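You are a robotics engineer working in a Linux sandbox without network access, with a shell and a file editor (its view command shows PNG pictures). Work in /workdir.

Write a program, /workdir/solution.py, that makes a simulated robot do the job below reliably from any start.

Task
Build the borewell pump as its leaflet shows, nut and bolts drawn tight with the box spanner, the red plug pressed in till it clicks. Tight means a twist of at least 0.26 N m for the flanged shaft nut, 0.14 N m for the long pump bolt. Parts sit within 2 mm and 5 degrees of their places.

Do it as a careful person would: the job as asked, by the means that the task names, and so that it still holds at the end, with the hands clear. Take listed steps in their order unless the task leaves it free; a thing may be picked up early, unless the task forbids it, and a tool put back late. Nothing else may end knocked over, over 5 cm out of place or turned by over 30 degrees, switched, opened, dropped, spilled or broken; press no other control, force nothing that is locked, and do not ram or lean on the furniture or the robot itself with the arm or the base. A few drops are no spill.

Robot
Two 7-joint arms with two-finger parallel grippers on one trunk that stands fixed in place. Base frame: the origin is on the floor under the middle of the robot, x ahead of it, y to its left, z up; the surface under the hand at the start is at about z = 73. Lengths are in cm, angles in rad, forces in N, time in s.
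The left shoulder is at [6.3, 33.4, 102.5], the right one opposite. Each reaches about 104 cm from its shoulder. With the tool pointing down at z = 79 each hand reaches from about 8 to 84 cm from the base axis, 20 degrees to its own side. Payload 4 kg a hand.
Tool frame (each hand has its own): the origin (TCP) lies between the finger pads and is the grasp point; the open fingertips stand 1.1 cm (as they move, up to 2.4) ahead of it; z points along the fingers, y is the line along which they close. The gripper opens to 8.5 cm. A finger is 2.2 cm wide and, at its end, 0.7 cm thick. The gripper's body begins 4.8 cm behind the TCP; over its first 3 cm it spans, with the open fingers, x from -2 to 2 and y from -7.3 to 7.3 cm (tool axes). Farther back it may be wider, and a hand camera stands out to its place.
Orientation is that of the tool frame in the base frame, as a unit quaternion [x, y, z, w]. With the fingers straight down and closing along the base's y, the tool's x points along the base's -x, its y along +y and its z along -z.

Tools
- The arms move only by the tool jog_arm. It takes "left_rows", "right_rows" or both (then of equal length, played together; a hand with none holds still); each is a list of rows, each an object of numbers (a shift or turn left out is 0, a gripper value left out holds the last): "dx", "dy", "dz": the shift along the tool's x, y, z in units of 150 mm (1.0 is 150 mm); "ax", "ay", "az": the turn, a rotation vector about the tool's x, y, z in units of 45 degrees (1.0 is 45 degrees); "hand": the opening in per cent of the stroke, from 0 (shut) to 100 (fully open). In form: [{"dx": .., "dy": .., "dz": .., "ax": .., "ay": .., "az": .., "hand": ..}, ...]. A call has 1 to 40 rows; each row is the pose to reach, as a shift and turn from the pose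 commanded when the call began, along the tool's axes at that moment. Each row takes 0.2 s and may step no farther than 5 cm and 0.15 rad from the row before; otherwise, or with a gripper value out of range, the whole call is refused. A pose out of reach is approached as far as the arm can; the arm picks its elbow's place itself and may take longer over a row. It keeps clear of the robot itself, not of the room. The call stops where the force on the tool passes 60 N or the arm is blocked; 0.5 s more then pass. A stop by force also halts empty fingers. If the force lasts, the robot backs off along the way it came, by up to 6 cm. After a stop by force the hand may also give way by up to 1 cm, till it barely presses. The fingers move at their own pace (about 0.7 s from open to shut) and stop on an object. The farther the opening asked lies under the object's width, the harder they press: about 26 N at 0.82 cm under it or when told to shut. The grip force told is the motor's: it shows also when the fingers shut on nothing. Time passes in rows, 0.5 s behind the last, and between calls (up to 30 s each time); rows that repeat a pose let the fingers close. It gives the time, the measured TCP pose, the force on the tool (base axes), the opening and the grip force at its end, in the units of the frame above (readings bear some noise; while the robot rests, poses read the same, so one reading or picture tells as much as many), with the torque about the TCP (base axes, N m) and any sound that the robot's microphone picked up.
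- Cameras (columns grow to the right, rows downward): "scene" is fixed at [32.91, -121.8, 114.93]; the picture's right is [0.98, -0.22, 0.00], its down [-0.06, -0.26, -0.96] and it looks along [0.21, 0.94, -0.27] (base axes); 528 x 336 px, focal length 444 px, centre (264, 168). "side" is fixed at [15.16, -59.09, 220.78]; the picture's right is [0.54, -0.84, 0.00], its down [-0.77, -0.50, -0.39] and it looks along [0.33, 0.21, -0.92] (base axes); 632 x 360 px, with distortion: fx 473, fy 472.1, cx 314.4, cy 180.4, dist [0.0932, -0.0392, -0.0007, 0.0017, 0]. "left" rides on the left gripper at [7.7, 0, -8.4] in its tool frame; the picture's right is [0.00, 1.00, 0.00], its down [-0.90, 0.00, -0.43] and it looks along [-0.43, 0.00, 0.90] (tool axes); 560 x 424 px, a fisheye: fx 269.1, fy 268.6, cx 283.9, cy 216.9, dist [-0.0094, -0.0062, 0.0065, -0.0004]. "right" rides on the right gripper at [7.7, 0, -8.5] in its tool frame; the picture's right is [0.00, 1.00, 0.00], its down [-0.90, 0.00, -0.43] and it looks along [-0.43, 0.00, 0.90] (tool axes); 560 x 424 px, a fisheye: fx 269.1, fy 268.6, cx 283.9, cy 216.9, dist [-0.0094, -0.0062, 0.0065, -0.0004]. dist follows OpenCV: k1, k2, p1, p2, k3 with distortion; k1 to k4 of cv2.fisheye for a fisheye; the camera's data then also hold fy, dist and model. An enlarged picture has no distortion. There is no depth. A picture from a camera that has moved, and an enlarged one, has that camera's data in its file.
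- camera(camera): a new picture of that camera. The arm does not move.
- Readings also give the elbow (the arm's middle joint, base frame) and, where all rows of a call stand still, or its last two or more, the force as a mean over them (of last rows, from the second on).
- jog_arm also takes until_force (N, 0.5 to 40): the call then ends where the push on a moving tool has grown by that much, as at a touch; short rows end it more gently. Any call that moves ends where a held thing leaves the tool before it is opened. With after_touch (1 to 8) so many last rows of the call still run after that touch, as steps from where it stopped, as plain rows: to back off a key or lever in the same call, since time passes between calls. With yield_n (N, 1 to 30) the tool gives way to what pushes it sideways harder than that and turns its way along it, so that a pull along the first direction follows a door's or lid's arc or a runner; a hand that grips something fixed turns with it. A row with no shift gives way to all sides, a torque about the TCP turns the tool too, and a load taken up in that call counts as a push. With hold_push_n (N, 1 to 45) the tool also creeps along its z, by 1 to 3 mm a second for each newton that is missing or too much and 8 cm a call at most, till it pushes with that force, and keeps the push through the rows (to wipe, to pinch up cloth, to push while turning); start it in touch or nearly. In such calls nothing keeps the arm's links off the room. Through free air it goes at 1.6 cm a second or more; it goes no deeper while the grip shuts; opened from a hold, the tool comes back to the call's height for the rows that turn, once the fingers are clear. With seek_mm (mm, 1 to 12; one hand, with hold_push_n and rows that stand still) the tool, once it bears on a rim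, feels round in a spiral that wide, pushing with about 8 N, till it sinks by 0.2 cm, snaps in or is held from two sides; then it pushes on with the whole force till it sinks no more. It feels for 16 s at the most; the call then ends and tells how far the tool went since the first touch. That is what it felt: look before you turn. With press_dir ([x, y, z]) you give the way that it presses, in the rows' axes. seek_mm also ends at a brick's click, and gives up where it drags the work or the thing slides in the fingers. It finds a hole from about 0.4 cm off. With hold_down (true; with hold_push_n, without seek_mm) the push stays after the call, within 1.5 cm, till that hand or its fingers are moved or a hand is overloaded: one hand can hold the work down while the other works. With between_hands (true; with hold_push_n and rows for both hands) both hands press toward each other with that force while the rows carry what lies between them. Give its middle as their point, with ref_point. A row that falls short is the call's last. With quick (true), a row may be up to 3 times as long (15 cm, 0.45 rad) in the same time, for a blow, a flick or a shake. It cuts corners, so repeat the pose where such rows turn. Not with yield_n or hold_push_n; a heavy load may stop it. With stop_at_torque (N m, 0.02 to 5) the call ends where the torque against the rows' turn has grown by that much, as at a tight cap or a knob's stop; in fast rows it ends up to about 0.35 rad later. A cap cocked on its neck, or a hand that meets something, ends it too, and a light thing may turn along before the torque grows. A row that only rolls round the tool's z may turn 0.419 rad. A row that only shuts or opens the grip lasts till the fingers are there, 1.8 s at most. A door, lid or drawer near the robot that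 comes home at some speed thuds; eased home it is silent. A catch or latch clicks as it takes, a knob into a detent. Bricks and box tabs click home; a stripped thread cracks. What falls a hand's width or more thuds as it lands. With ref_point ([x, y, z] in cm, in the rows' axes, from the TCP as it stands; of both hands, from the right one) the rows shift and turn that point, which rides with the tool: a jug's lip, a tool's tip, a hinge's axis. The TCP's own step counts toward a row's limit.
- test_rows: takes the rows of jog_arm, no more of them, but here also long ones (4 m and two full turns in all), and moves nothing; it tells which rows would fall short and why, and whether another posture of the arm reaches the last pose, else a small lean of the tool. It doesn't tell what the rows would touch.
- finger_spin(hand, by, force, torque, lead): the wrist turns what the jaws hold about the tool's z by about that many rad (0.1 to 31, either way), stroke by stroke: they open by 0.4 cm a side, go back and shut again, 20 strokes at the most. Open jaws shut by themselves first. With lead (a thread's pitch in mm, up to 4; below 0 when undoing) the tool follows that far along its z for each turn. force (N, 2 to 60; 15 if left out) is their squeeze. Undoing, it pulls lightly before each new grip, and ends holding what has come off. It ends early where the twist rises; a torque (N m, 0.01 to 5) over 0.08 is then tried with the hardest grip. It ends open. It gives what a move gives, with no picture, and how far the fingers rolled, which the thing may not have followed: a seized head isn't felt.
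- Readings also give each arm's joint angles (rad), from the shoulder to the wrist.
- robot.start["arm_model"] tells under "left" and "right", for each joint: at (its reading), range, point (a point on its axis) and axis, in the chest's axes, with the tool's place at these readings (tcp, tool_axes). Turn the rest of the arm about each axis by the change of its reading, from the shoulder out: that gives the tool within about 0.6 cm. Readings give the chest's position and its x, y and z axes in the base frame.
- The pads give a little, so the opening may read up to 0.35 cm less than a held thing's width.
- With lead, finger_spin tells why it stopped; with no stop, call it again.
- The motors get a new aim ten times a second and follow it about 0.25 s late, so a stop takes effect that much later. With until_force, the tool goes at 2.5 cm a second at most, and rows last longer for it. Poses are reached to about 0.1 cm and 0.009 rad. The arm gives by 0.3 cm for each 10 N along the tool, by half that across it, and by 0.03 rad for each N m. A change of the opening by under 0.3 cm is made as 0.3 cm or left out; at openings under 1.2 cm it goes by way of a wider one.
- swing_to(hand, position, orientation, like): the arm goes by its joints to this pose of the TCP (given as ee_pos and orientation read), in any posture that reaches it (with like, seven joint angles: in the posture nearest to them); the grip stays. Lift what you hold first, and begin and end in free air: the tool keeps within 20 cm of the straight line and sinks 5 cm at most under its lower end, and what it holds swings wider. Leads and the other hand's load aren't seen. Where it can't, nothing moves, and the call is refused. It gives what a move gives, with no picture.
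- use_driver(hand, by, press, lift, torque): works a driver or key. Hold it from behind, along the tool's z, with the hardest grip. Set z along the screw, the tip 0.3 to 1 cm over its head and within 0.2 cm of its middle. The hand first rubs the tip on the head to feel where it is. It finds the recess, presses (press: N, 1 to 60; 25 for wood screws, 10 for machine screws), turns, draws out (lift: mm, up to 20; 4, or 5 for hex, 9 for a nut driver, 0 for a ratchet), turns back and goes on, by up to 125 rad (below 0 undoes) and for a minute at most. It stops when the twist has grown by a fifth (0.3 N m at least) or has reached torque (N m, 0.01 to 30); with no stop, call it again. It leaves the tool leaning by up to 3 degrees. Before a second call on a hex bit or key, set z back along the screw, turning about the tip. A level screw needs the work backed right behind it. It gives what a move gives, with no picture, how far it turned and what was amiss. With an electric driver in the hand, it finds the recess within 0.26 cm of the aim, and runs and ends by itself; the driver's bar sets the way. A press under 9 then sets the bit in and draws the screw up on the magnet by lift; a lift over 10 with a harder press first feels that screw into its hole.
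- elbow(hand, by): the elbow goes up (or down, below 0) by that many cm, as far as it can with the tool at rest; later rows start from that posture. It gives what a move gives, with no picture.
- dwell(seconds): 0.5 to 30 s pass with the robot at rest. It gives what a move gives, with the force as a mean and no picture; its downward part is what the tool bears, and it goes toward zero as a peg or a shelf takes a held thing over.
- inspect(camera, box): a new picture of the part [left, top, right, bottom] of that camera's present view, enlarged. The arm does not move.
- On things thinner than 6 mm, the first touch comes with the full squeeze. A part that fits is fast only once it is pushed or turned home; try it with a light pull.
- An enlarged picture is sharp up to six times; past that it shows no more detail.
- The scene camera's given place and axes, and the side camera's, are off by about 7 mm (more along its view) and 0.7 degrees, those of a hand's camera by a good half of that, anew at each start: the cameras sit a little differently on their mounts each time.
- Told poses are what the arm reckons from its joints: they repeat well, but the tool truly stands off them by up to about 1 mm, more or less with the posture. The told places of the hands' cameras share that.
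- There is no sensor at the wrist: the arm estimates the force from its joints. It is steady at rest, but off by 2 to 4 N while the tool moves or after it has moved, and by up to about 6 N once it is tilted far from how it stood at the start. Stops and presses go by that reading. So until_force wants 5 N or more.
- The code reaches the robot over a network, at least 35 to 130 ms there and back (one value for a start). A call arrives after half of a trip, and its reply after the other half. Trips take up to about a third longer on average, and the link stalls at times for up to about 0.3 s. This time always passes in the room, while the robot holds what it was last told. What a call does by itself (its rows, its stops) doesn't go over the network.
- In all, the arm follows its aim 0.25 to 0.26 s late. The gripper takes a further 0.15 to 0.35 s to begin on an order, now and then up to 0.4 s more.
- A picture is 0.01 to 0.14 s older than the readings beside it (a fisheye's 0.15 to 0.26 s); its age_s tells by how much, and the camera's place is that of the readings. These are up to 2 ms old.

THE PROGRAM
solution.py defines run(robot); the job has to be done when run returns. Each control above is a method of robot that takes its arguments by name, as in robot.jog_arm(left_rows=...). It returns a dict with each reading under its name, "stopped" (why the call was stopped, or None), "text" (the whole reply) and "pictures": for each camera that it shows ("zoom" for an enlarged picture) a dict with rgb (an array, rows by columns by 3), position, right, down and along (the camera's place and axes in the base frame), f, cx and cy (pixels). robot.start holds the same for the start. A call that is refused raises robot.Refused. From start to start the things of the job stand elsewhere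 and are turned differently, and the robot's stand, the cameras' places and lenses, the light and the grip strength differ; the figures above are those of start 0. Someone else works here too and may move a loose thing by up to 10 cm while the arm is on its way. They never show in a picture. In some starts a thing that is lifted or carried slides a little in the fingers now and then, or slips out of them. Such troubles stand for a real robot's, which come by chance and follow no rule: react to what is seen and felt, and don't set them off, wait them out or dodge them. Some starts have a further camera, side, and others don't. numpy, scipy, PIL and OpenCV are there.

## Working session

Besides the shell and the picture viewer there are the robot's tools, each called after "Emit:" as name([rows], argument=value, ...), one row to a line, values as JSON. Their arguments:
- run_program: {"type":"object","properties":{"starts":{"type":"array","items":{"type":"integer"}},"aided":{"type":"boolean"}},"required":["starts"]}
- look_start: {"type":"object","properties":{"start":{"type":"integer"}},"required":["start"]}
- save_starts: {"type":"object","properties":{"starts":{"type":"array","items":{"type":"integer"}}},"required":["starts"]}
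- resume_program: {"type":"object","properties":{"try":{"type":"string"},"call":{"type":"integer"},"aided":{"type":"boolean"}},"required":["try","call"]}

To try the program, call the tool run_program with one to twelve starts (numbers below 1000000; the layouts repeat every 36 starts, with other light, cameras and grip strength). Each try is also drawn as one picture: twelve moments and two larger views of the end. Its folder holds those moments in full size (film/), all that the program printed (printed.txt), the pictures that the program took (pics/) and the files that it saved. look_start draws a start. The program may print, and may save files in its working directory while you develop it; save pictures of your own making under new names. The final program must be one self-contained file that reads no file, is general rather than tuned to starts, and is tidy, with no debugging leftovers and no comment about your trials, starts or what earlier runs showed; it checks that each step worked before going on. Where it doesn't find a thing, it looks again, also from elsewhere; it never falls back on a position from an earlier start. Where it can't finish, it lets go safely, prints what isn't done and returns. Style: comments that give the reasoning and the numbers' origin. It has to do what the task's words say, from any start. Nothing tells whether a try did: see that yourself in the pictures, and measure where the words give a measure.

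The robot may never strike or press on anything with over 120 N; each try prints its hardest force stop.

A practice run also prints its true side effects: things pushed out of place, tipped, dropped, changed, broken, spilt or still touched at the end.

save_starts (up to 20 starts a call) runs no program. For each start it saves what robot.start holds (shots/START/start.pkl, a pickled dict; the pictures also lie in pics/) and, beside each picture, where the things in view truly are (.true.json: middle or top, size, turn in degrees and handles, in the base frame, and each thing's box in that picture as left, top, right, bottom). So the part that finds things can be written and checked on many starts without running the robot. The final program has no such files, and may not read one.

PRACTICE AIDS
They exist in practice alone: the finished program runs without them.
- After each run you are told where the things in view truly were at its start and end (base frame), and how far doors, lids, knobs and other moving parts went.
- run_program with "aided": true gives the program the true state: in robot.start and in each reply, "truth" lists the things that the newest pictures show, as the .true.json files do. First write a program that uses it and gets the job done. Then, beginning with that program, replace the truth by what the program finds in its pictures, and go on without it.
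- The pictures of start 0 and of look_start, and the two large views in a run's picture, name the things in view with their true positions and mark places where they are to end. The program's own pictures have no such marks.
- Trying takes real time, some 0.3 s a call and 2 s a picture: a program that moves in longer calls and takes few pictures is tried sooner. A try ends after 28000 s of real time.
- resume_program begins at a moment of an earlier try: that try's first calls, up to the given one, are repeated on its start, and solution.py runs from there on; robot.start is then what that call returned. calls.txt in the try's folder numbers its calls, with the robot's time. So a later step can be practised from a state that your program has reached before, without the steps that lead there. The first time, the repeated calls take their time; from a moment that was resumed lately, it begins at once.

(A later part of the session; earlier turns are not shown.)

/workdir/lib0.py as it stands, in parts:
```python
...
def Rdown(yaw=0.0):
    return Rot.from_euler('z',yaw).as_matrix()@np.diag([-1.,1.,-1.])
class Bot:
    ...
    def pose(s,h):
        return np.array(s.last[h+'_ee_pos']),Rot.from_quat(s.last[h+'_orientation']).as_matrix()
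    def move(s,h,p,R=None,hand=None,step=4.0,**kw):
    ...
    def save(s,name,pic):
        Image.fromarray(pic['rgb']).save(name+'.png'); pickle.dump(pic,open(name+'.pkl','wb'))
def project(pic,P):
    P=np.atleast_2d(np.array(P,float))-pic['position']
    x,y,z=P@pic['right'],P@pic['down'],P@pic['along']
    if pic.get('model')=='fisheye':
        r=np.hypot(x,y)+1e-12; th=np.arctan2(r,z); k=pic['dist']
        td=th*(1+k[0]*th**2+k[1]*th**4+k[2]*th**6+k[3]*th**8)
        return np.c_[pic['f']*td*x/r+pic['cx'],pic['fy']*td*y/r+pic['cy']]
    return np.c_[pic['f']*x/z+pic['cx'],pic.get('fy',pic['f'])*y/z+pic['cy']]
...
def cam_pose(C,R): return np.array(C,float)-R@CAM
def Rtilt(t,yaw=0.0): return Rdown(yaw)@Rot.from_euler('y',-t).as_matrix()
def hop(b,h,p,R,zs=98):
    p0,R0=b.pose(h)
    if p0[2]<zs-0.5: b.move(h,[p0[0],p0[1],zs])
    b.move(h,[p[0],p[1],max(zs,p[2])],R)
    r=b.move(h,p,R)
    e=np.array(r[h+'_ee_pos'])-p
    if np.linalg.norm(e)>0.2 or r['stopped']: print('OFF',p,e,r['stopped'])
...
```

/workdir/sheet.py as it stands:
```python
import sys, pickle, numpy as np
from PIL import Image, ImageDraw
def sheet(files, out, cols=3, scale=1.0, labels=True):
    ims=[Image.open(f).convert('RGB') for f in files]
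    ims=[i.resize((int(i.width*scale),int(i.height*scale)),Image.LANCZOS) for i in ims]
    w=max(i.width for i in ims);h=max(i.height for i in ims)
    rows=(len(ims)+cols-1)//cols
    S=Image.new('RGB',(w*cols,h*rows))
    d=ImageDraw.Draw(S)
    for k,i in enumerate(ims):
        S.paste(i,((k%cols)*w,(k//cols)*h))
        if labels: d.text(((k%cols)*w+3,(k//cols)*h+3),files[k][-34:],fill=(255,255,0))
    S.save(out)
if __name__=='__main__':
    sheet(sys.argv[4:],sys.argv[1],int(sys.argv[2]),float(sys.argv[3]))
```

View /workdir/v/a.png

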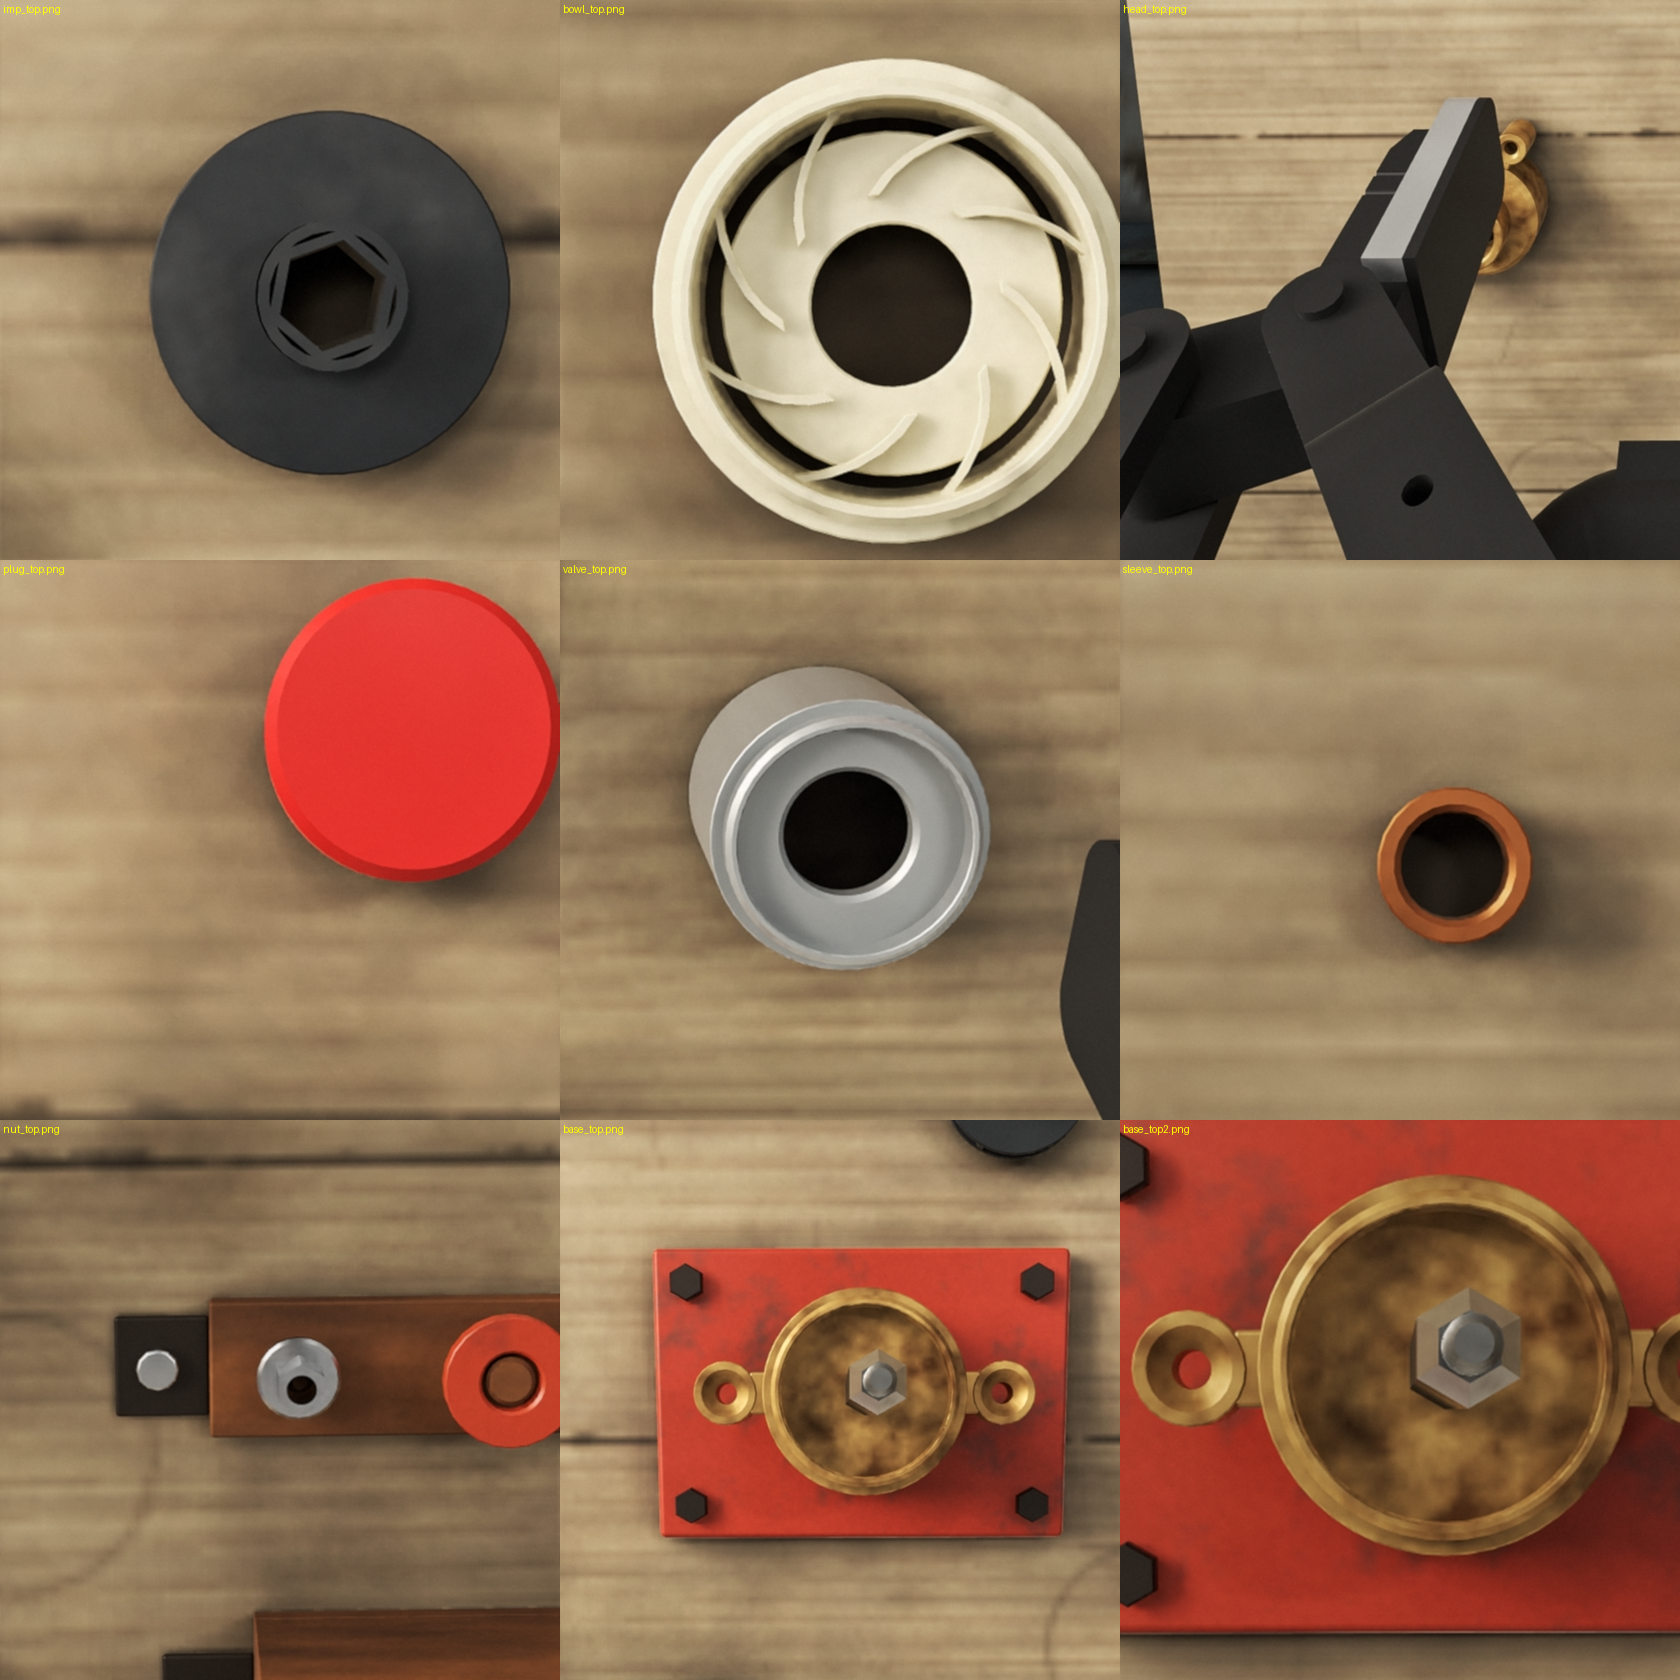

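```bash
cd /workdir; cat > arm.py <<'E'
import numpy as np, pickle
from scipy.spatial.transform import Rotation as Rot
class Arm:
    def __init__(s,start,h):
        m=start['arm_model'][h]; c=np.array(start['chest position']); A=np.array(start['chest axes']).T
        s.q0=np.array(m['at']); s.rng=np.array(m['range'])
        s.pt=np.array(m['point'])@A.T+c; s.ax=np.array(m['axis'])@A.T; s.ax/=np.linalg.norm(s.ax,axis=1)[:,None]
        s.tcp=A@np.array(m['tcp'])+c; s.R=A@np.array(m['tool_axes']).T
    def fk(s,q):
        R=np.eye(3); t=np.zeros(3); P=[];Z=[]
        for i in range(7):
            p=R@s.pt[i]+t; z=R@s.ax[i]; P.append(p); Z.append(z)
            Q=Rot.from_rotvec(z*(q[i]-s.q0[i])).as_matrix()
            R=Q@R; t=Q@(t-p)+p
        return R@s.tcp+t,R@s.R,np.array(P),np.array(Z)
    def ik(s,p,R,q,it=100):
        q=np.array(q,float)
        for k in range(it):
            p0,R0,P,Z=s.fk(q)
            e=np.r_[(p-p0)/30,Rot.from_matrix(R@R0.T).as_rotvec()]
            if np.linalg.norm(e)<2e-4: break
            J=np.vstack([np.cross(Z,p0-P).T/30,Z.T])
            free=np.ones(7,bool)
            for _ in range(3):
                Jf=J*free
                d=Jf.T@np.linalg.solve(Jf@Jf.T+1e-3*np.eye(6),e)
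                bad=((q+d<s.rng[:,0])&(d<0))|((q+d>s.rng[:,1])&(d>0))
                bad&=(np.minimum(q-s.rng[:,0],s.rng[:,1]-q)<1e-6)
                if not bad.any(): break
                free&=~bad
            d*=min(1,0.3/np.abs(d).max())
            q=np.clip(q+d,s.rng[:,0],s.rng[:,1])
        return q,np.linalg.norm(e)
if __name__=='__main__':
    np.set_printoptions(precision=3,suppress=True,linewidth=150)
    for k in range(12):
        st=pickle.load(open(f'shots/{k}/start.pkl','rb'))
        print(k,st['left_ee_pos'],st['left_joint angles'],st['right_ee_pos'],st['right_joint angles'],st['chest position'],list(st['pictures']))
        for h in ('left','right'):
            p=st['pictures'][h]; R=Rot.from_quat(st[h+'_orientation']).as_matrix()
            print('    ',h,R.T@(p['position']-st[h+'_ee_pos']),R.T@p['along'],R.T@p['right'],p['f'],p['fy'],p['cx'],p['cy'],p['rgb'].shape,p.get('model'))
    a=Arm(st,'right'); p,R,P,Z=a.fk(np.zeros(7)); print(p,R,P,Z)
    a=Arm(st,'left'); p,R,P,Z=a.fk(np.zeros(7)); print(p,R,P,Z)
E
python3 arm.py
```

```text
0 [45.76, 4.33, 116.75] [0.625, 0.456, 0.005, 0.876, -0.002, 1.81, 2.52] [42.3, -34.26, 108.58] [-0.988, 0.672, -1.742, 1.569, 0.667, 1.677, 2.423] [0.0, 0.01, 102.47] ['scene', 'right', 'left', 'side']
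     left [ 7.74  0.02 -8.47] [-0.43   0.     0.902] [0.002 1.    0.   ] 269.1 268.6 283.9 216.9 (424, 560, 3) fisheye
     right [ 7.673  0.015 -8.405] [-0.43  -0.001  0.903] [0.001 1.    0.001] 269.1 268.6 283.9 216.9 (424, 560, 3) fisheye
1 [45.79, 4.4, 116.78] [0.525, 0.461, -0.19, 0.876, 0.084, 1.808, 2.466] [42.01, -46.52, 107.26] [0.483, 0.269, 1.107, 1.597, -0.241, 1.426, -2.498] [-0.01, -0.0, 102.47] ['scene', 'right', 'left', 'side']
     left [ 7.74   0.066 -8.46 ] [-0.431 -0.     0.902] [0. 1. 0.] 269.1 268.6 283.9 216.9 (424, 560, 3) fisheye
     right [ 7.64  -0.027 -8.39 ] [-0.431  0.     0.902] [-0.  1. -0.] 269.1 268.6 283.9 216.9 (424, 560, 3) fisheye
2 [45.89, 1.84, 116.74] [0.719, 0.503, 0.134, 0.799, -0.068, 1.843, 2.522] [36.38, -28.08, 115.64] [-1.054, 0.44, -1.824, 1.494, 0.433, 1.747, 2.429] [0.0, -0.02, 102.48] ['scene', 'right', 'left', 'side']
     left [ 7.637  0.023 -8.465] [-0.432  0.001  0.902] [ 0.  1. -0.] 269.1 268.6 283.9 216.9 (424, 560, 3) fisheye
     right [ 7.69  -0.035 -8.41 ] [-0.431 -0.002  0.902] [-0.001  1.     0.001] 269.1 268.6 283.9 216.9 (424, 560, 3) fisheye
3 [45.87, -3.32, 116.74] [0.757, 0.62, 0.063, 0.593, -0.038, 1.93, 2.421] [35.02, -29.81, 115.58] [1.721, -0.36, 1.138, 1.583, 0.328, 1.707, 2.58] [0.01, 0.01, 102.48] ['scene', 'right', 'left', 'side']
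     left [ 7.67   0.085 -8.47 ] [-0.431  0.     0.903] [-0.002  1.    -0.001] 269.1 268.6 283.9 216.9 (424, 560, 3) fisheye
     right [ 7.65 -0.01 -8.39] [-0.431  0.001  0.902] [-0.001  1.    -0.001] 269.1 268.6 283.9 216.9 (424, 560, 3) fisheye
4 [45.77, 4.7, 116.77] [0.543, 0.456, -0.15, 0.883, 0.068, 1.806, 2.478] [43.33, -32.9, 112.86] [-0.93, 0.51, -1.553, 1.415, 0.515, 1.696, 2.592] [-0.0, -0.01, 102.47] ['scene', 'right', 'left', 'side']
     left [ 7.63  -0.045 -8.49 ] [-0.43   0.001  0.903] [-0.001  1.    -0.001] 269.1 268.6 283.9 216.9 (424, 560, 3) fisheye
     right [ 7.706 -0.01  -8.421] [-0.429  0.001  0.903] [ 0.     1.    -0.001] 269.1 268.6 283.9 216.9 (424, 560, 3) fisheye
5 [53.78, 7.77, 106.23] [0.26, 0.611, -0.471, 1.016, 0.265, 1.567, 2.484] [43.76, -40.2, 107.28] [0.785, 0.37, 1.382, 1.602, -0.365, 1.475, -2.52] [-0.01, -0.01, 102.48] ['scene', 'right', 'left', 'side']
     left [ 7.63  -0.065 -8.47 ] [-0.431  0.002  0.902] [ 0.001  1.    -0.001] 269.1 268.6 283.9 216.9 (424, 560, 3) fisheye
     right [ 7.71   0.015 -8.4  ] [-0.43   0.002  0.903] [ 0.002  1.    -0.001] 269.1 268.6 283.9 216.9 (424, 560, 3) fisheye
6 [45.97, 1.13, 116.76] [0.728, 0.518, 0.133, 0.773, -0.068, 1.854, 2.508] [40.21, -36.6, 116.35] [1.117, 0.227, 1.571, 1.436, -0.229, 1.702, -2.719] [0.01, -0.01, 102.48] ['scene', 'right', 'left', 'side']
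     left [ 7.76  -0.074 -8.47 ] [-0.43   0.     0.903] [-0.001  1.    -0.001] 269.1 268.6 283.9 216.9 (424, 560, 3) fisheye
     right [ 7.643  0.02  -8.375] [-0.429  0.002  0.903] [ 0.001  1.    -0.002] 269.1 268.6 283.9 216.9 (424, 560, 3) fisheye
7 [54.31, 2.03, 109.3] [0.496, 0.686, -0.201, 0.731, 0.129, 1.731, 2.512] [51.89, -38.98, 105.98] [0.433, 0.456, 0.911, 1.377, -0.358, 1.48, -2.683] [0.02, 0.0, 102.49] ['scene', 'right', 'left', 'side']
     left [ 7.63  0.05 -8.48] [-0.43   0.     0.903] [0. 1. 0.] 269.1 268.6 283.9 216.9 (424, 560, 3) fisheye
     right [ 7.55 -0.01 -8.12] [-0.429  0.001  0.903] [-0.     1.    -0.001] 269.1 268.6 283.9 216.9 (424, 560, 3) fisheye
8 [37.09, 5.83, 113.44] [0.724, 0.237, 0.014, 1.302, -0.003, 1.604, 2.429] [43.5, -32.59, 110.77] [-0.908, 0.632, -1.682, 1.475, 0.635, 1.714, 2.445] [0.01, 0.0, 102.48] ['scene', 'right', 'left', 'side']
     left [ 7.65 -0.06 -8.48] [-0.429 -0.002  0.903] [-0.002  1.     0.002] 269.1 268.6 283.9 216.9 (424, 560, 3) fisheye
     right [ 7.71 -0.01 -8.38] [-0.43  -0.002  0.903] [-0.001  1.     0.002] 269.1 268.6 283.9 216.9 (424, 560, 3) fisheye
9 [44.52, 11.43, 106.11] [0.127, 0.372, -0.562, 1.41, 0.197, 1.415, 2.452] [41.93, -34.54, 115.23] [1.073, 0.361, 1.635, 1.431, -0.365, 1.724, -2.632] [0.01, -0.01, 102.48] ['scene', 'right', 'left', 'side']
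     left [ 7.63  0.01 -8.47] [-0.43   0.002  0.903] [-0.001  1.    -0.002] 269.1 268.6 283.9 216.9 (424, 560, 3) fisheye
     right [ 7.7    0.005 -8.4  ] [-0.429  0.002  0.903] [-0.001  1.    -0.003] 269.1 268.6 283.9 216.9 (424, 560, 3) fisheye
10 [45.95, -1.99, 115.58] [0.688, 0.579, -0.077, 0.71, 0.044, 1.854, 2.402] [39.8, -37.03, 113.1] [1.838, -0.494, 1.34, 1.552, 0.485, 1.696, 2.681] [0.0, 0.01, 102.48] ['scene', 'right', 'left', 'side']
     left [ 7.7  -0.06 -8.46] [-0.43   0.001  0.903] [ 0.001  1.    -0.   ] 269.1 268.6 283.9 216.9 (424, 560, 3) fisheye
     right [ 7.703 -0.02  -8.395] [-0.429 -0.     0.903] [0. 1. 0.] 269.1 268.6 283.9 216.9 (424, 560, 3) fisheye
11 [45.57, 6.26, 110.83] [0.443, 0.414, -0.251, 1.148, 0.099, 1.592, 2.47] [39.8, -43.82, 110.02] [0.7, 0.161, 1.204, 1.606, -0.15, 1.48, -2.63] [-0.01, -0.01, 102.49] ['scene', 'right', 'left', 'side']
     left [ 7.64   0.005 -8.5  ] [-0.428 -0.     0.904] [-0.003  1.    -0.001] 269.1 268.6 283.9 216.9 (424, 560, 3) fisheye
     right [ 7.71  -0.015 -8.36 ] [-0.428 -0.     0.904] [-0.002  1.    -0.001] 269.1 268.6 283.9 216.9 (424, 560, 3) fisheye
[  6.001 -32.87  206.937] [[-1.  0. -0.]
 [-0. -1. -0.]
 [-0. -0.  1.]] [[  6.003 -33.008  89.65 ]
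 [  6.007 -33.547 102.49 ]
 [  5.999 -34.18  123.528]
 [  6.009 -33.541 144.563]
 [  6.009 -32.902 165.399]
 [  6.006 -32.883 175.987]
 [  6.    -32.868 192.737]] [[ 0.  0.  1.]
 [-0.  1.  0.]
 [-0. -0. -1.]
 [-0.  1.  0.]
 [-0.  0. -1.]
 [-0.  1. -0.]
 [ 0.  0. -1.]]
[  5.969  32.851 206.961] [[-1.  0. -0.]
 [-0. -1. -0.]
 [-0. -0.  1.]] [[  5.977  32.992  89.65 ]
 [  5.974  33.534 102.49 ]
 [  5.973  34.171 123.533]
 [  5.972  33.535 144.572]
 [  5.971  32.895 165.414]
 [  5.977  32.877 176.011]
 [  5.975  32.853 192.751]] [[ 0.  0. -1.]
 [-0.  1.  0.]
 [-0.  0.  1.]
 [-0.  1.  0.]
 [-0.  0.  1.]
 [-0.  1.  0.]
 [-0. -0.  1.]]
```

```bash
cd /workdir; cat >> lib0.py <<'E'
def tip(w): return 1.1+5.715*(math.cos(math.asin((w/2-0.558)/5.715))-0.763)
def grip(b,h,pct,n=1):
    b.last=b.r.jog_arm(**{h+'_rows':[{'hand':pct}]*n}); return b.last
def shot(b,h,P,half,name):
    pic=b.r.camera(camera=h)['pictures'][h]
    u,v=project(pic,P)[0]
    u=min(max(u,half),560-half); v=min(max(v,half),424-half)
    r=b.r.inspect(camera=h,box=[int(u-half),int(v-half),int(u+half),int(v+half)])
    z=r['pictures']['zoom']; b.save(name,z); return z
E
cat > ex1.py <<'E'
def run(robot):
    b=Bot(robot)
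    b.move('left',[50,25,112])
    h='right'
    # side views of the base from the right
    R=Rtilt(0.9,np.pi/2)
    b.move(h,[50,-45,105])
    r=robot.swing_to(hand=h,position=[58,-42,98],orientation=list(Rot.from_matrix(R).as_quat())); b.last=r
    hop(b,h,cam_pose([58.3,-50,88],R),R)
    shot(b,h,[58.3,-30,87],45,'shaft_side')
    shot(b,h,[58.3,-30,77],75,'base_side')
    R=Rtilt(0.9,np.pi/2)
    hop(b,h,cam_pose([58.3,-56,80.5],R),R)
    shot(b,h,[58.3,-30,76],55,'base_side2')
    shot(b,h,[58.3,-30,87],45,'shaft_side2')
    shot(b,h,[55,-46,74],70,'plug_side')
    b.move(h,[50,-50,100])
    r=robot.swing_to(hand=h,position=[45,-45,100],orientation=list(Rot.from_matrix(Rdown()).as_quat())); b.last=r
    h='left'
    R=Rtilt(0.8,-0.3)
    hop(b,h,cam_pose([52,3,92],R),R,105)
    shot(b,h,[72,-3,88],50,'bolt_side')
    shot(b,h,[72,-6,79],100,'rack_side')
    hop(b,h,cam_pose([50,-4,82],R),R,95)
    shot(b,h,[63.7,-11,74.7],60,'tray_side')
    shot(b,h,[72,-11,82],60,'spanner_side')
    shot(b,h,[70.8,-24,74.3],40,'poppet_side')
    b.move(h,[55,0,100])
    R=Rtilt(0.2,-0.3)
    hop(b,h,cam_pose([62,-8,103],R),R,105)
    shot(b,h,[72,-6,79],100,'rack_top')
    b.move('left',[50,25,112],Rdown())
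E
cat lib0.py ex1.py > solution.py
```

```text
(no output)
```

Emit:
run_program(starts=[3])

```text
start 3: the program ran to its end; ended at 62 s after 42 calls; force stops 0; side effects: none; picture: runs/005_start3/film.png
truly, at the start (base frame, cm): fibre thrust washer middle [63.7, -8.8, 74.7], turned -90.0 degrees; black stage impeller middle [39.5, -33.9, 74.0], turned -161.0 degrees; cream diffuser bowl middle [33.8, -52.5, 74.2], turned 55.0 degrees; black stage impeller middle [45.3, 8.7, 74.0], turned -5.0 degrees; cream diffuser bowl middle [62.9, -46.7, 74.2], turned -102.0 degrees; black stage impeller middle [48.0, -25.2, 74.0], turned -23.0 degrees; cream diffuser bowl middle [42.9, -42.7, 74.2], turned -33.0 degrees; black stage impeller middle [53.3, -5.1, 74.0], turned 174.0 degrees; cream diffuser bowl middle [47.1, -65.3, 74.2], turned -49.0 degrees; bronze shaft sleeve middle [52.2, -15.2, 73.6], turned -99.0 degrees; grey valve body middle [70.0, -35.0, 74.9], turned -175.0 degrees; blue valve poppet middle [70.8, -24.1, 74.3], turned -152.0 degrees; brass discharge head middle [62.3, -72.6, 75.1], turned -27.0 degrees; flanged shaft nut middle [63.7, -13.5, 74.7], turned -90.0 degrees; long pump bolt middle [71.8, -0.5, 81.7], turned -90.0 degrees; long pump bolt middle [72.2, -4.6, 81.7], turned -90.0 degrees
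truly, at the end (base frame, cm): fibre thrust washer middle [63.7, -8.8, 74.7], turned -90.0 degrees; black stage impeller middle [39.5, -33.9, 74.0], turned -161.0 degrees; cream diffuser bowl middle [33.8, -52.5, 74.2], turned 55.0 degrees; black stage impeller middle [45.3, 8.7, 74.0], turned -5.0 degrees; cream diffuser bowl middle [62.9, -46.7, 74.2], turned -102.0 degrees; black stage impeller middle [48.0, -25.2, 74.0], turned -23.0 degrees; cream diffuser bowl middle [42.9, -42.7, 74.2], turned -33.0 degrees; black stage impeller middle [53.3, -5.1, 74.0], turned 174.0 degrees; cream diffuser bowl middle [47.1, -65.3, 74.2], turned -49.0 degrees; bronze shaft sleeve middle [52.2, -15.2, 73.6], turned -99.0 degrees; grey valve body middle [70.0, -35.0, 74.9], turned -175.0 degrees; blue valve poppet middle [70.8, -24.1, 74.3], turned -152.0 degrees; brass discharge head middle [62.3, -72.6, 75.1], turned -27.0 degrees; flanged shaft nut middle [63.7, -13.5, 74.7], turned -90.0 degrees; long pump bolt middle [71.8, -0.5, 81.7], turned -90.0 degrees; long pump bolt middle [72.2, -4.6, 81.7], turned -90.0 degrees
OFF [ 70.82272542 -10.72918879  96.19918794] [-2.28272542  1.56918879  6.75081206] None
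```

```bash
cd /workdir/runs/005_start3; python3 /workdir/sheet.py /workdir/v/a.png 3 1 shaft_side.png base_side.png base_side2.png plug_side.png bolt_side.png rack_side.png tray_side.png spanner_side.png poppet_side.png
```

```text
(no output)
```

View /workdir/v/a.png

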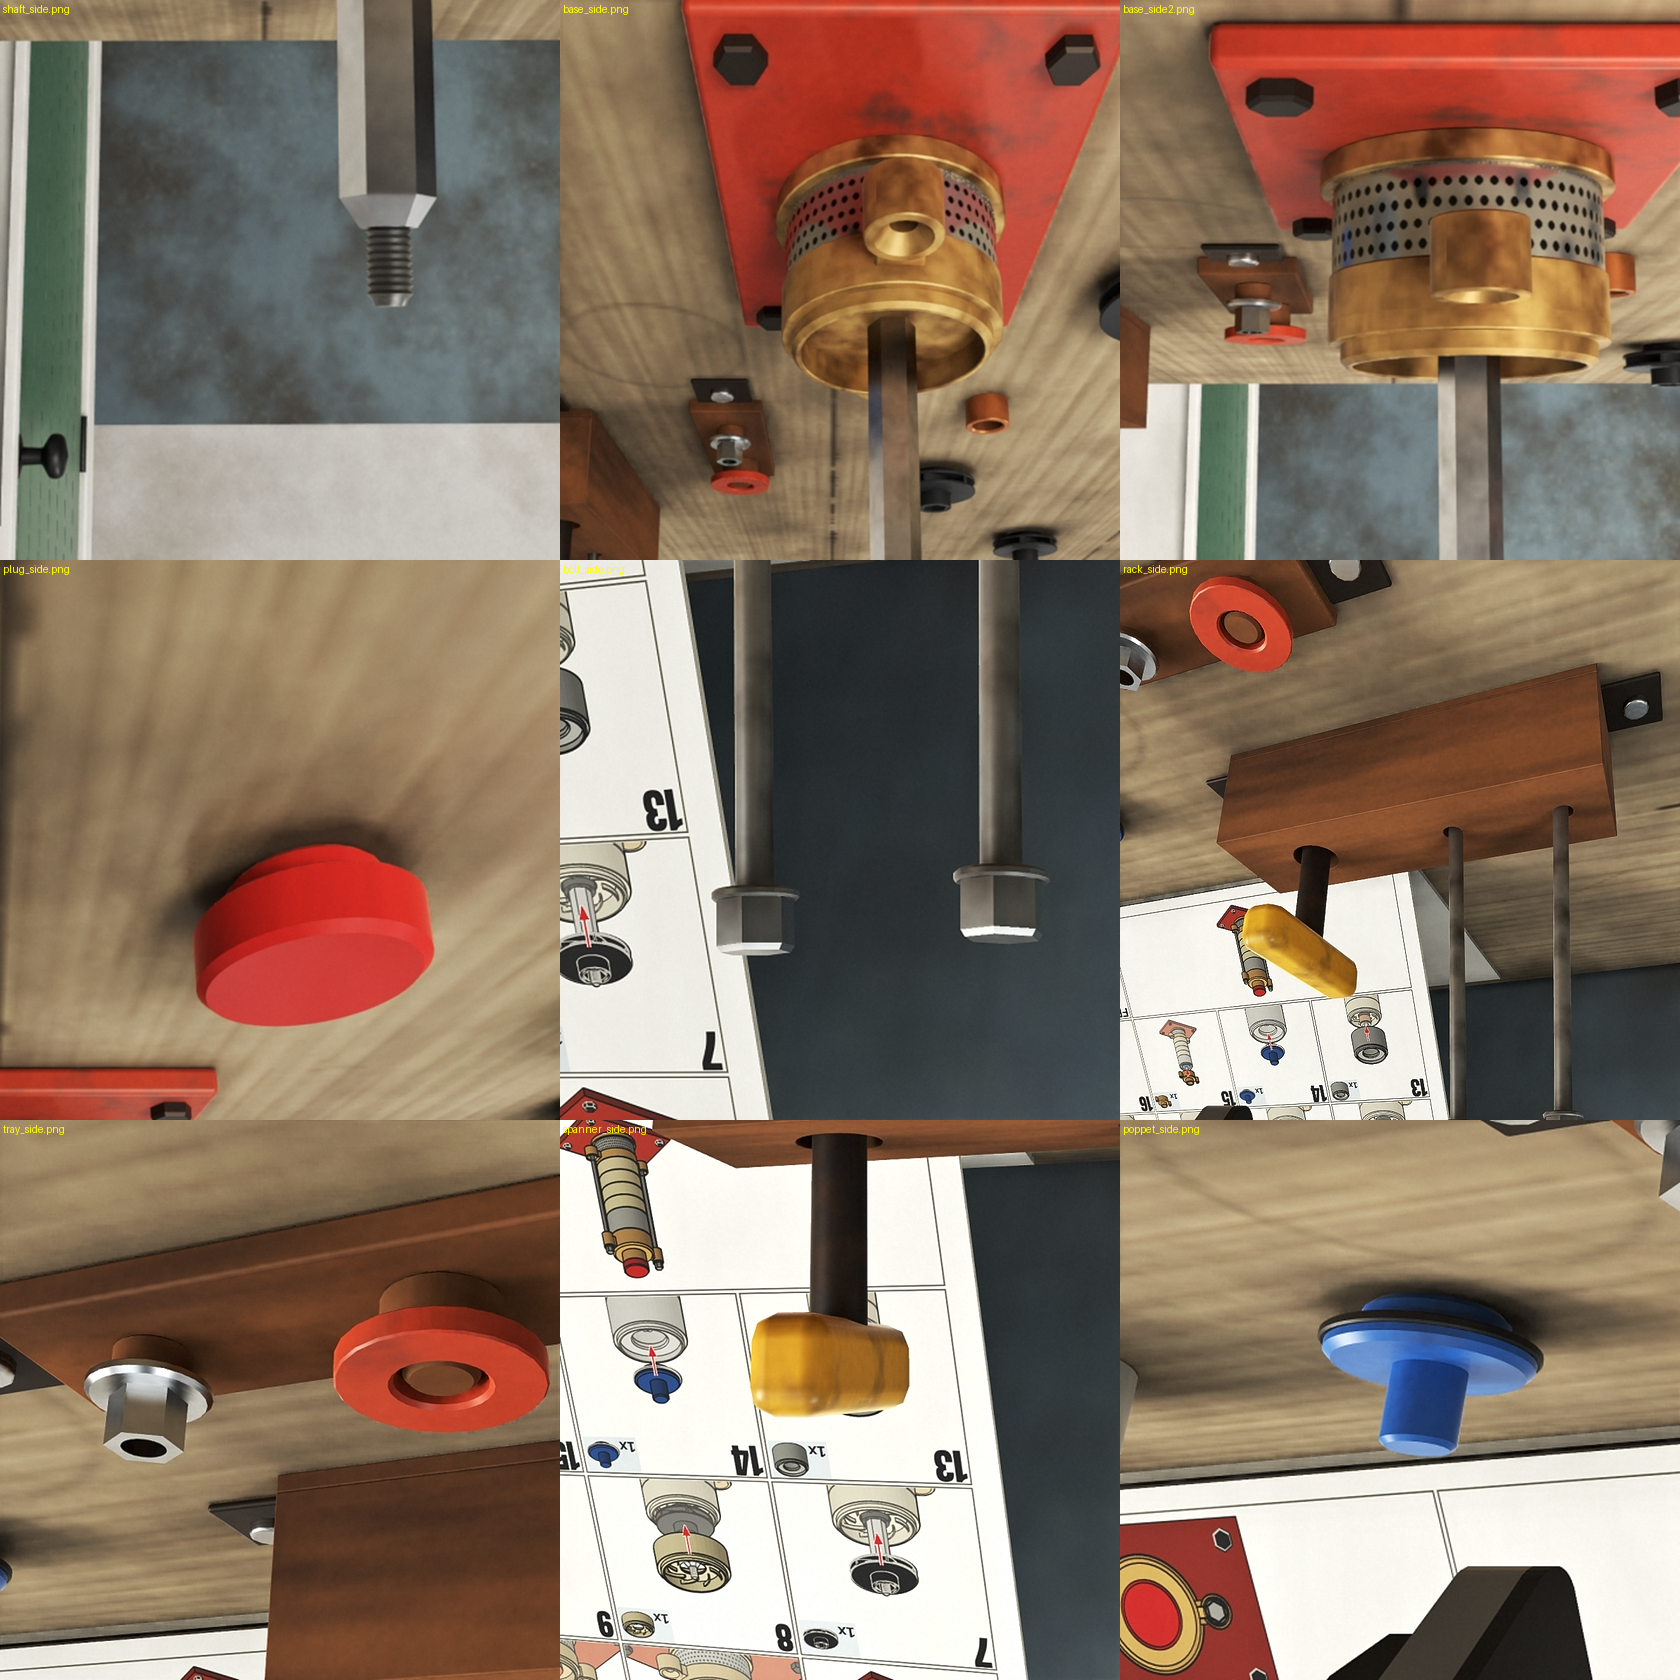

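```bash
cd /workdir; grep -o '{"name": "flanged[^}]*}' shots/5/pics/000_right.true.json shots/7/pics/000_right.true.json
cat > ex1.py <<'E'
def Q(R): return list(Rot.from_matrix(R).as_quat())
def run(robot):
    b=Bot(robot)
    b.move('left',[50,25,112])
    RL=Rtilt(1.0,-np.pi/2)
    b.last=robot.swing_to(hand='left',position=[50,0,100],orientation=Q(RL))
    b.move('left',cam_pose([50,4,96],RL),RL)
    h='right'
    # name, xy, fingertip z, width, yaw
    T=[('imp',(39.5,-33.9),74.2,1.8,0),('bowl',(33.8,-52.5),74.0,5.8,0),('valve',(70,-35),75,5.8,0),('poppet',(70.8,-24.1),74.6,1.2,0),('head',(62.3,-72.6),74,5.8,np.radians(-27)),('sleeve',(52.2,-15.2),73.4,1.9,0),('nut',(63.7,-13.5),74.55,1.0,0),('washer',(63.7,-8.8),74.3,3,0)]
    for n,xy,zt,w,yaw in T:
        R=Rdown(yaw); z=zt+tip(w)
        if n in('sleeve','nut','washer'): b.move('left',[50,12,108])
        grip(b,h,min(100,(w+2)/8.5*100))
        hop(b,h,[xy[0],xy[1],z],R,95)
        r=grip(b,h,0); print(n,r['right_gripper_width'],r['right_grip_force'],r['right_force'])
        b.move(h,[xy[0],xy[1],95])
        b.move(h,[50,-20,100],Rdown())
        shot(b,'right',[50,-20,97.5],70,n+'_held')
        b.move('left',cam_pose([50,2,96],RL),RL)
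        shot(b,'left',[50,-20,97],60 if n=='head' else 45,n+'_side')
        b.move(h,[50,-20,100],Rdown()@Rot.from_euler('x',-0.8).as_matrix())
        p,Rr=b.pose(h)
        shot(b,'left',p+Rr[:,2]*3,60 if n=='head' else 45,n+'_under')
        b.move(h,[50,-20,100],Rdown())
        if n in('sleeve','nut','washer'): b.move('left',[50,12,108])
        hop(b,h,[xy[0],xy[1],z+0.03],R,95)
        grip(b,h,min(100,(w+2)/8.5*100))
        b.move(h,[xy[0],xy[1],95])
E
cat lib0.py ex1.py > solution.py
```

```text
shots/5/pics/000_right.true.json:{"name": "flanged shaft nut", "centre": [63.9, -9.8, 74.4], "size": [1.9, 1.9, 1.0], "yaw": -86.0, "tilt": 22, "foot_top_z": [73.5, 75.3], "box": [425, 247, 434, 257]}
shots/7/pics/000_right.true.json:{"name": "flanged shaft nut", "centre": [63.6, -8.4, 74.7], "size": [1.9, 1.9, 1.0], "yaw": -95.0, "tilt": 0, "foot_top_z": [74.2, 75.2], "box": [438, 215, 446, 224]}
```

Emit:
run_program(starts=[3])

```text
start 3: the program ran to its end; ended at 213 s after 161 calls; force stops 0; side effects: none; picture: runs/006_start3/film.png
truly, at the start (base frame, cm): fibre thrust washer middle [63.7, -8.8, 74.7], turned -90.0 degrees; black stage impeller middle [39.5, -33.9, 74.0], turned -161.0 degrees; cream diffuser bowl middle [33.8, -52.5, 74.2], turned 55.0 degrees; black stage impeller middle [45.3, 8.7, 74.0], turned -5.0 degrees; cream diffuser bowl middle [62.9, -46.7, 74.2], turned -102.0 degrees; black stage impeller middle [48.0, -25.2, 74.0], turned -23.0 degrees; cream diffuser bowl middle [42.9, -42.7, 74.2], turned -33.0 degrees; black stage impeller middle [53.3, -5.1, 74.0], turned 174.0 degrees; cream diffuser bowl middle [47.1, -65.3, 74.2], turned -49.0 degrees; bronze shaft sleeve middle [52.2, -15.2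, 73.6], turned -99.0 degrees; grey valve body middle [70.0, -35.0, 74.9], turned -175.0 degrees; blue valve poppet middle [70.8, -24.1, 74.3], turned -152.0 degrees; brass discharge head middle [62.3, -72.6, 75.1], turned -27.0 degrees; flanged shaft nut middle [63.7, -13.5, 74.7], turned -90.0 degrees; long pump bolt middle [71.8, -0.5, 81.7], turned -90.0 degrees; long pump bolt middle [72.2, -4.6, 81.7], turned -90.0 degrees
truly, at the end (base frame, cm): fibre thrust washer middle [63.8, -8.7, 74.7], turned -90.0 degrees; black stage impeller middle [39.5, -33.8, 74.0], turned -161.0 degrees; cream diffuser bowl middle [33.9, -52.5, 74.2], turned 55.0 degrees; black stage impeller middle [45.3, 8.7, 74.0], turned -5.0 degrees; cream diffuser bowl middle [62.9, -46.7, 74.2], turned -102.0 degrees; black stage impeller middle [48.0, -25.2, 74.0], turned -23.0 degrees; cream diffuser bowl middle [42.9, -42.7, 74.2], turned -33.0 degrees; black stage impeller middle [53.3, -5.1, 74.0], turned 174.0 degrees; cream diffuser bowl middle [47.1, -65.3, 74.2], turned -49.0 degrees; bronze shaft sleeve middle [52.3, -15.3, 73.6], turned -99.0 degrees; grey valve body middle [69.9, -35.1, 74.9], turned -175.0 degrees; blue valve poppet middle [70.8, -23.9, 74.3], turned -151.0 degrees; brass discharge head middle [62.2, -72.5, 75.1], turned -26.0 degrees; flanged shaft nut middle [63.7, -13.4, 74.7], turned -90.0 degrees; long pump bolt middle [71.8, -0.5, 81.7], turned -90.0 degrees; long pump bolt middle [72.2, -4.6, 81.7], turned -90.0 degrees
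imp 1.81 33.3 [0.2, -0.9, -0.6]
bowl 5.8 32.8 [0.6, -1.3, -1.1]
OFF [70, -35, 76.95254055464036] [ 0.13       -0.1        -0.13254055] None
valve 5.75 32.7 [0.5, 1.0, 2.0]
OFF [70.8, -24.1, 77.05430066720747] [0.05       0.29       0.12569933] None
poppet 1.28 32.7 [0.0, 0.8, -0.8]
head 5.8 32.4 [1.3, 1.5, -0.4]
sleeve 1.89 32.8 [0.4, -1.2, 0.5]
OFF [63.7, -13.5, 77.00416067921043] [0.08       0.07       0.22583932] None
nut 1.01 32.3 [-0.5, 0.5, -0.9]
washer 3.0 32.2 [0.3, -0.1, -2.6]
```

```bash
cd /workdir/runs/006_start3; python3 /workdir/sheet.py /workdir/v/a.png 4 0.8 $(for n in imp bowl valve poppet head sleeve nut washer; do echo ${n}_side.png ${n}_under.png; done);  python3 /workdir/sheet.py /workdir/v/b.png 4 0.7 $(for n in imp bowl valve poppet head sleeve nut washer; do echo ${n}_held.png; done)
```

```text
(no output)
```

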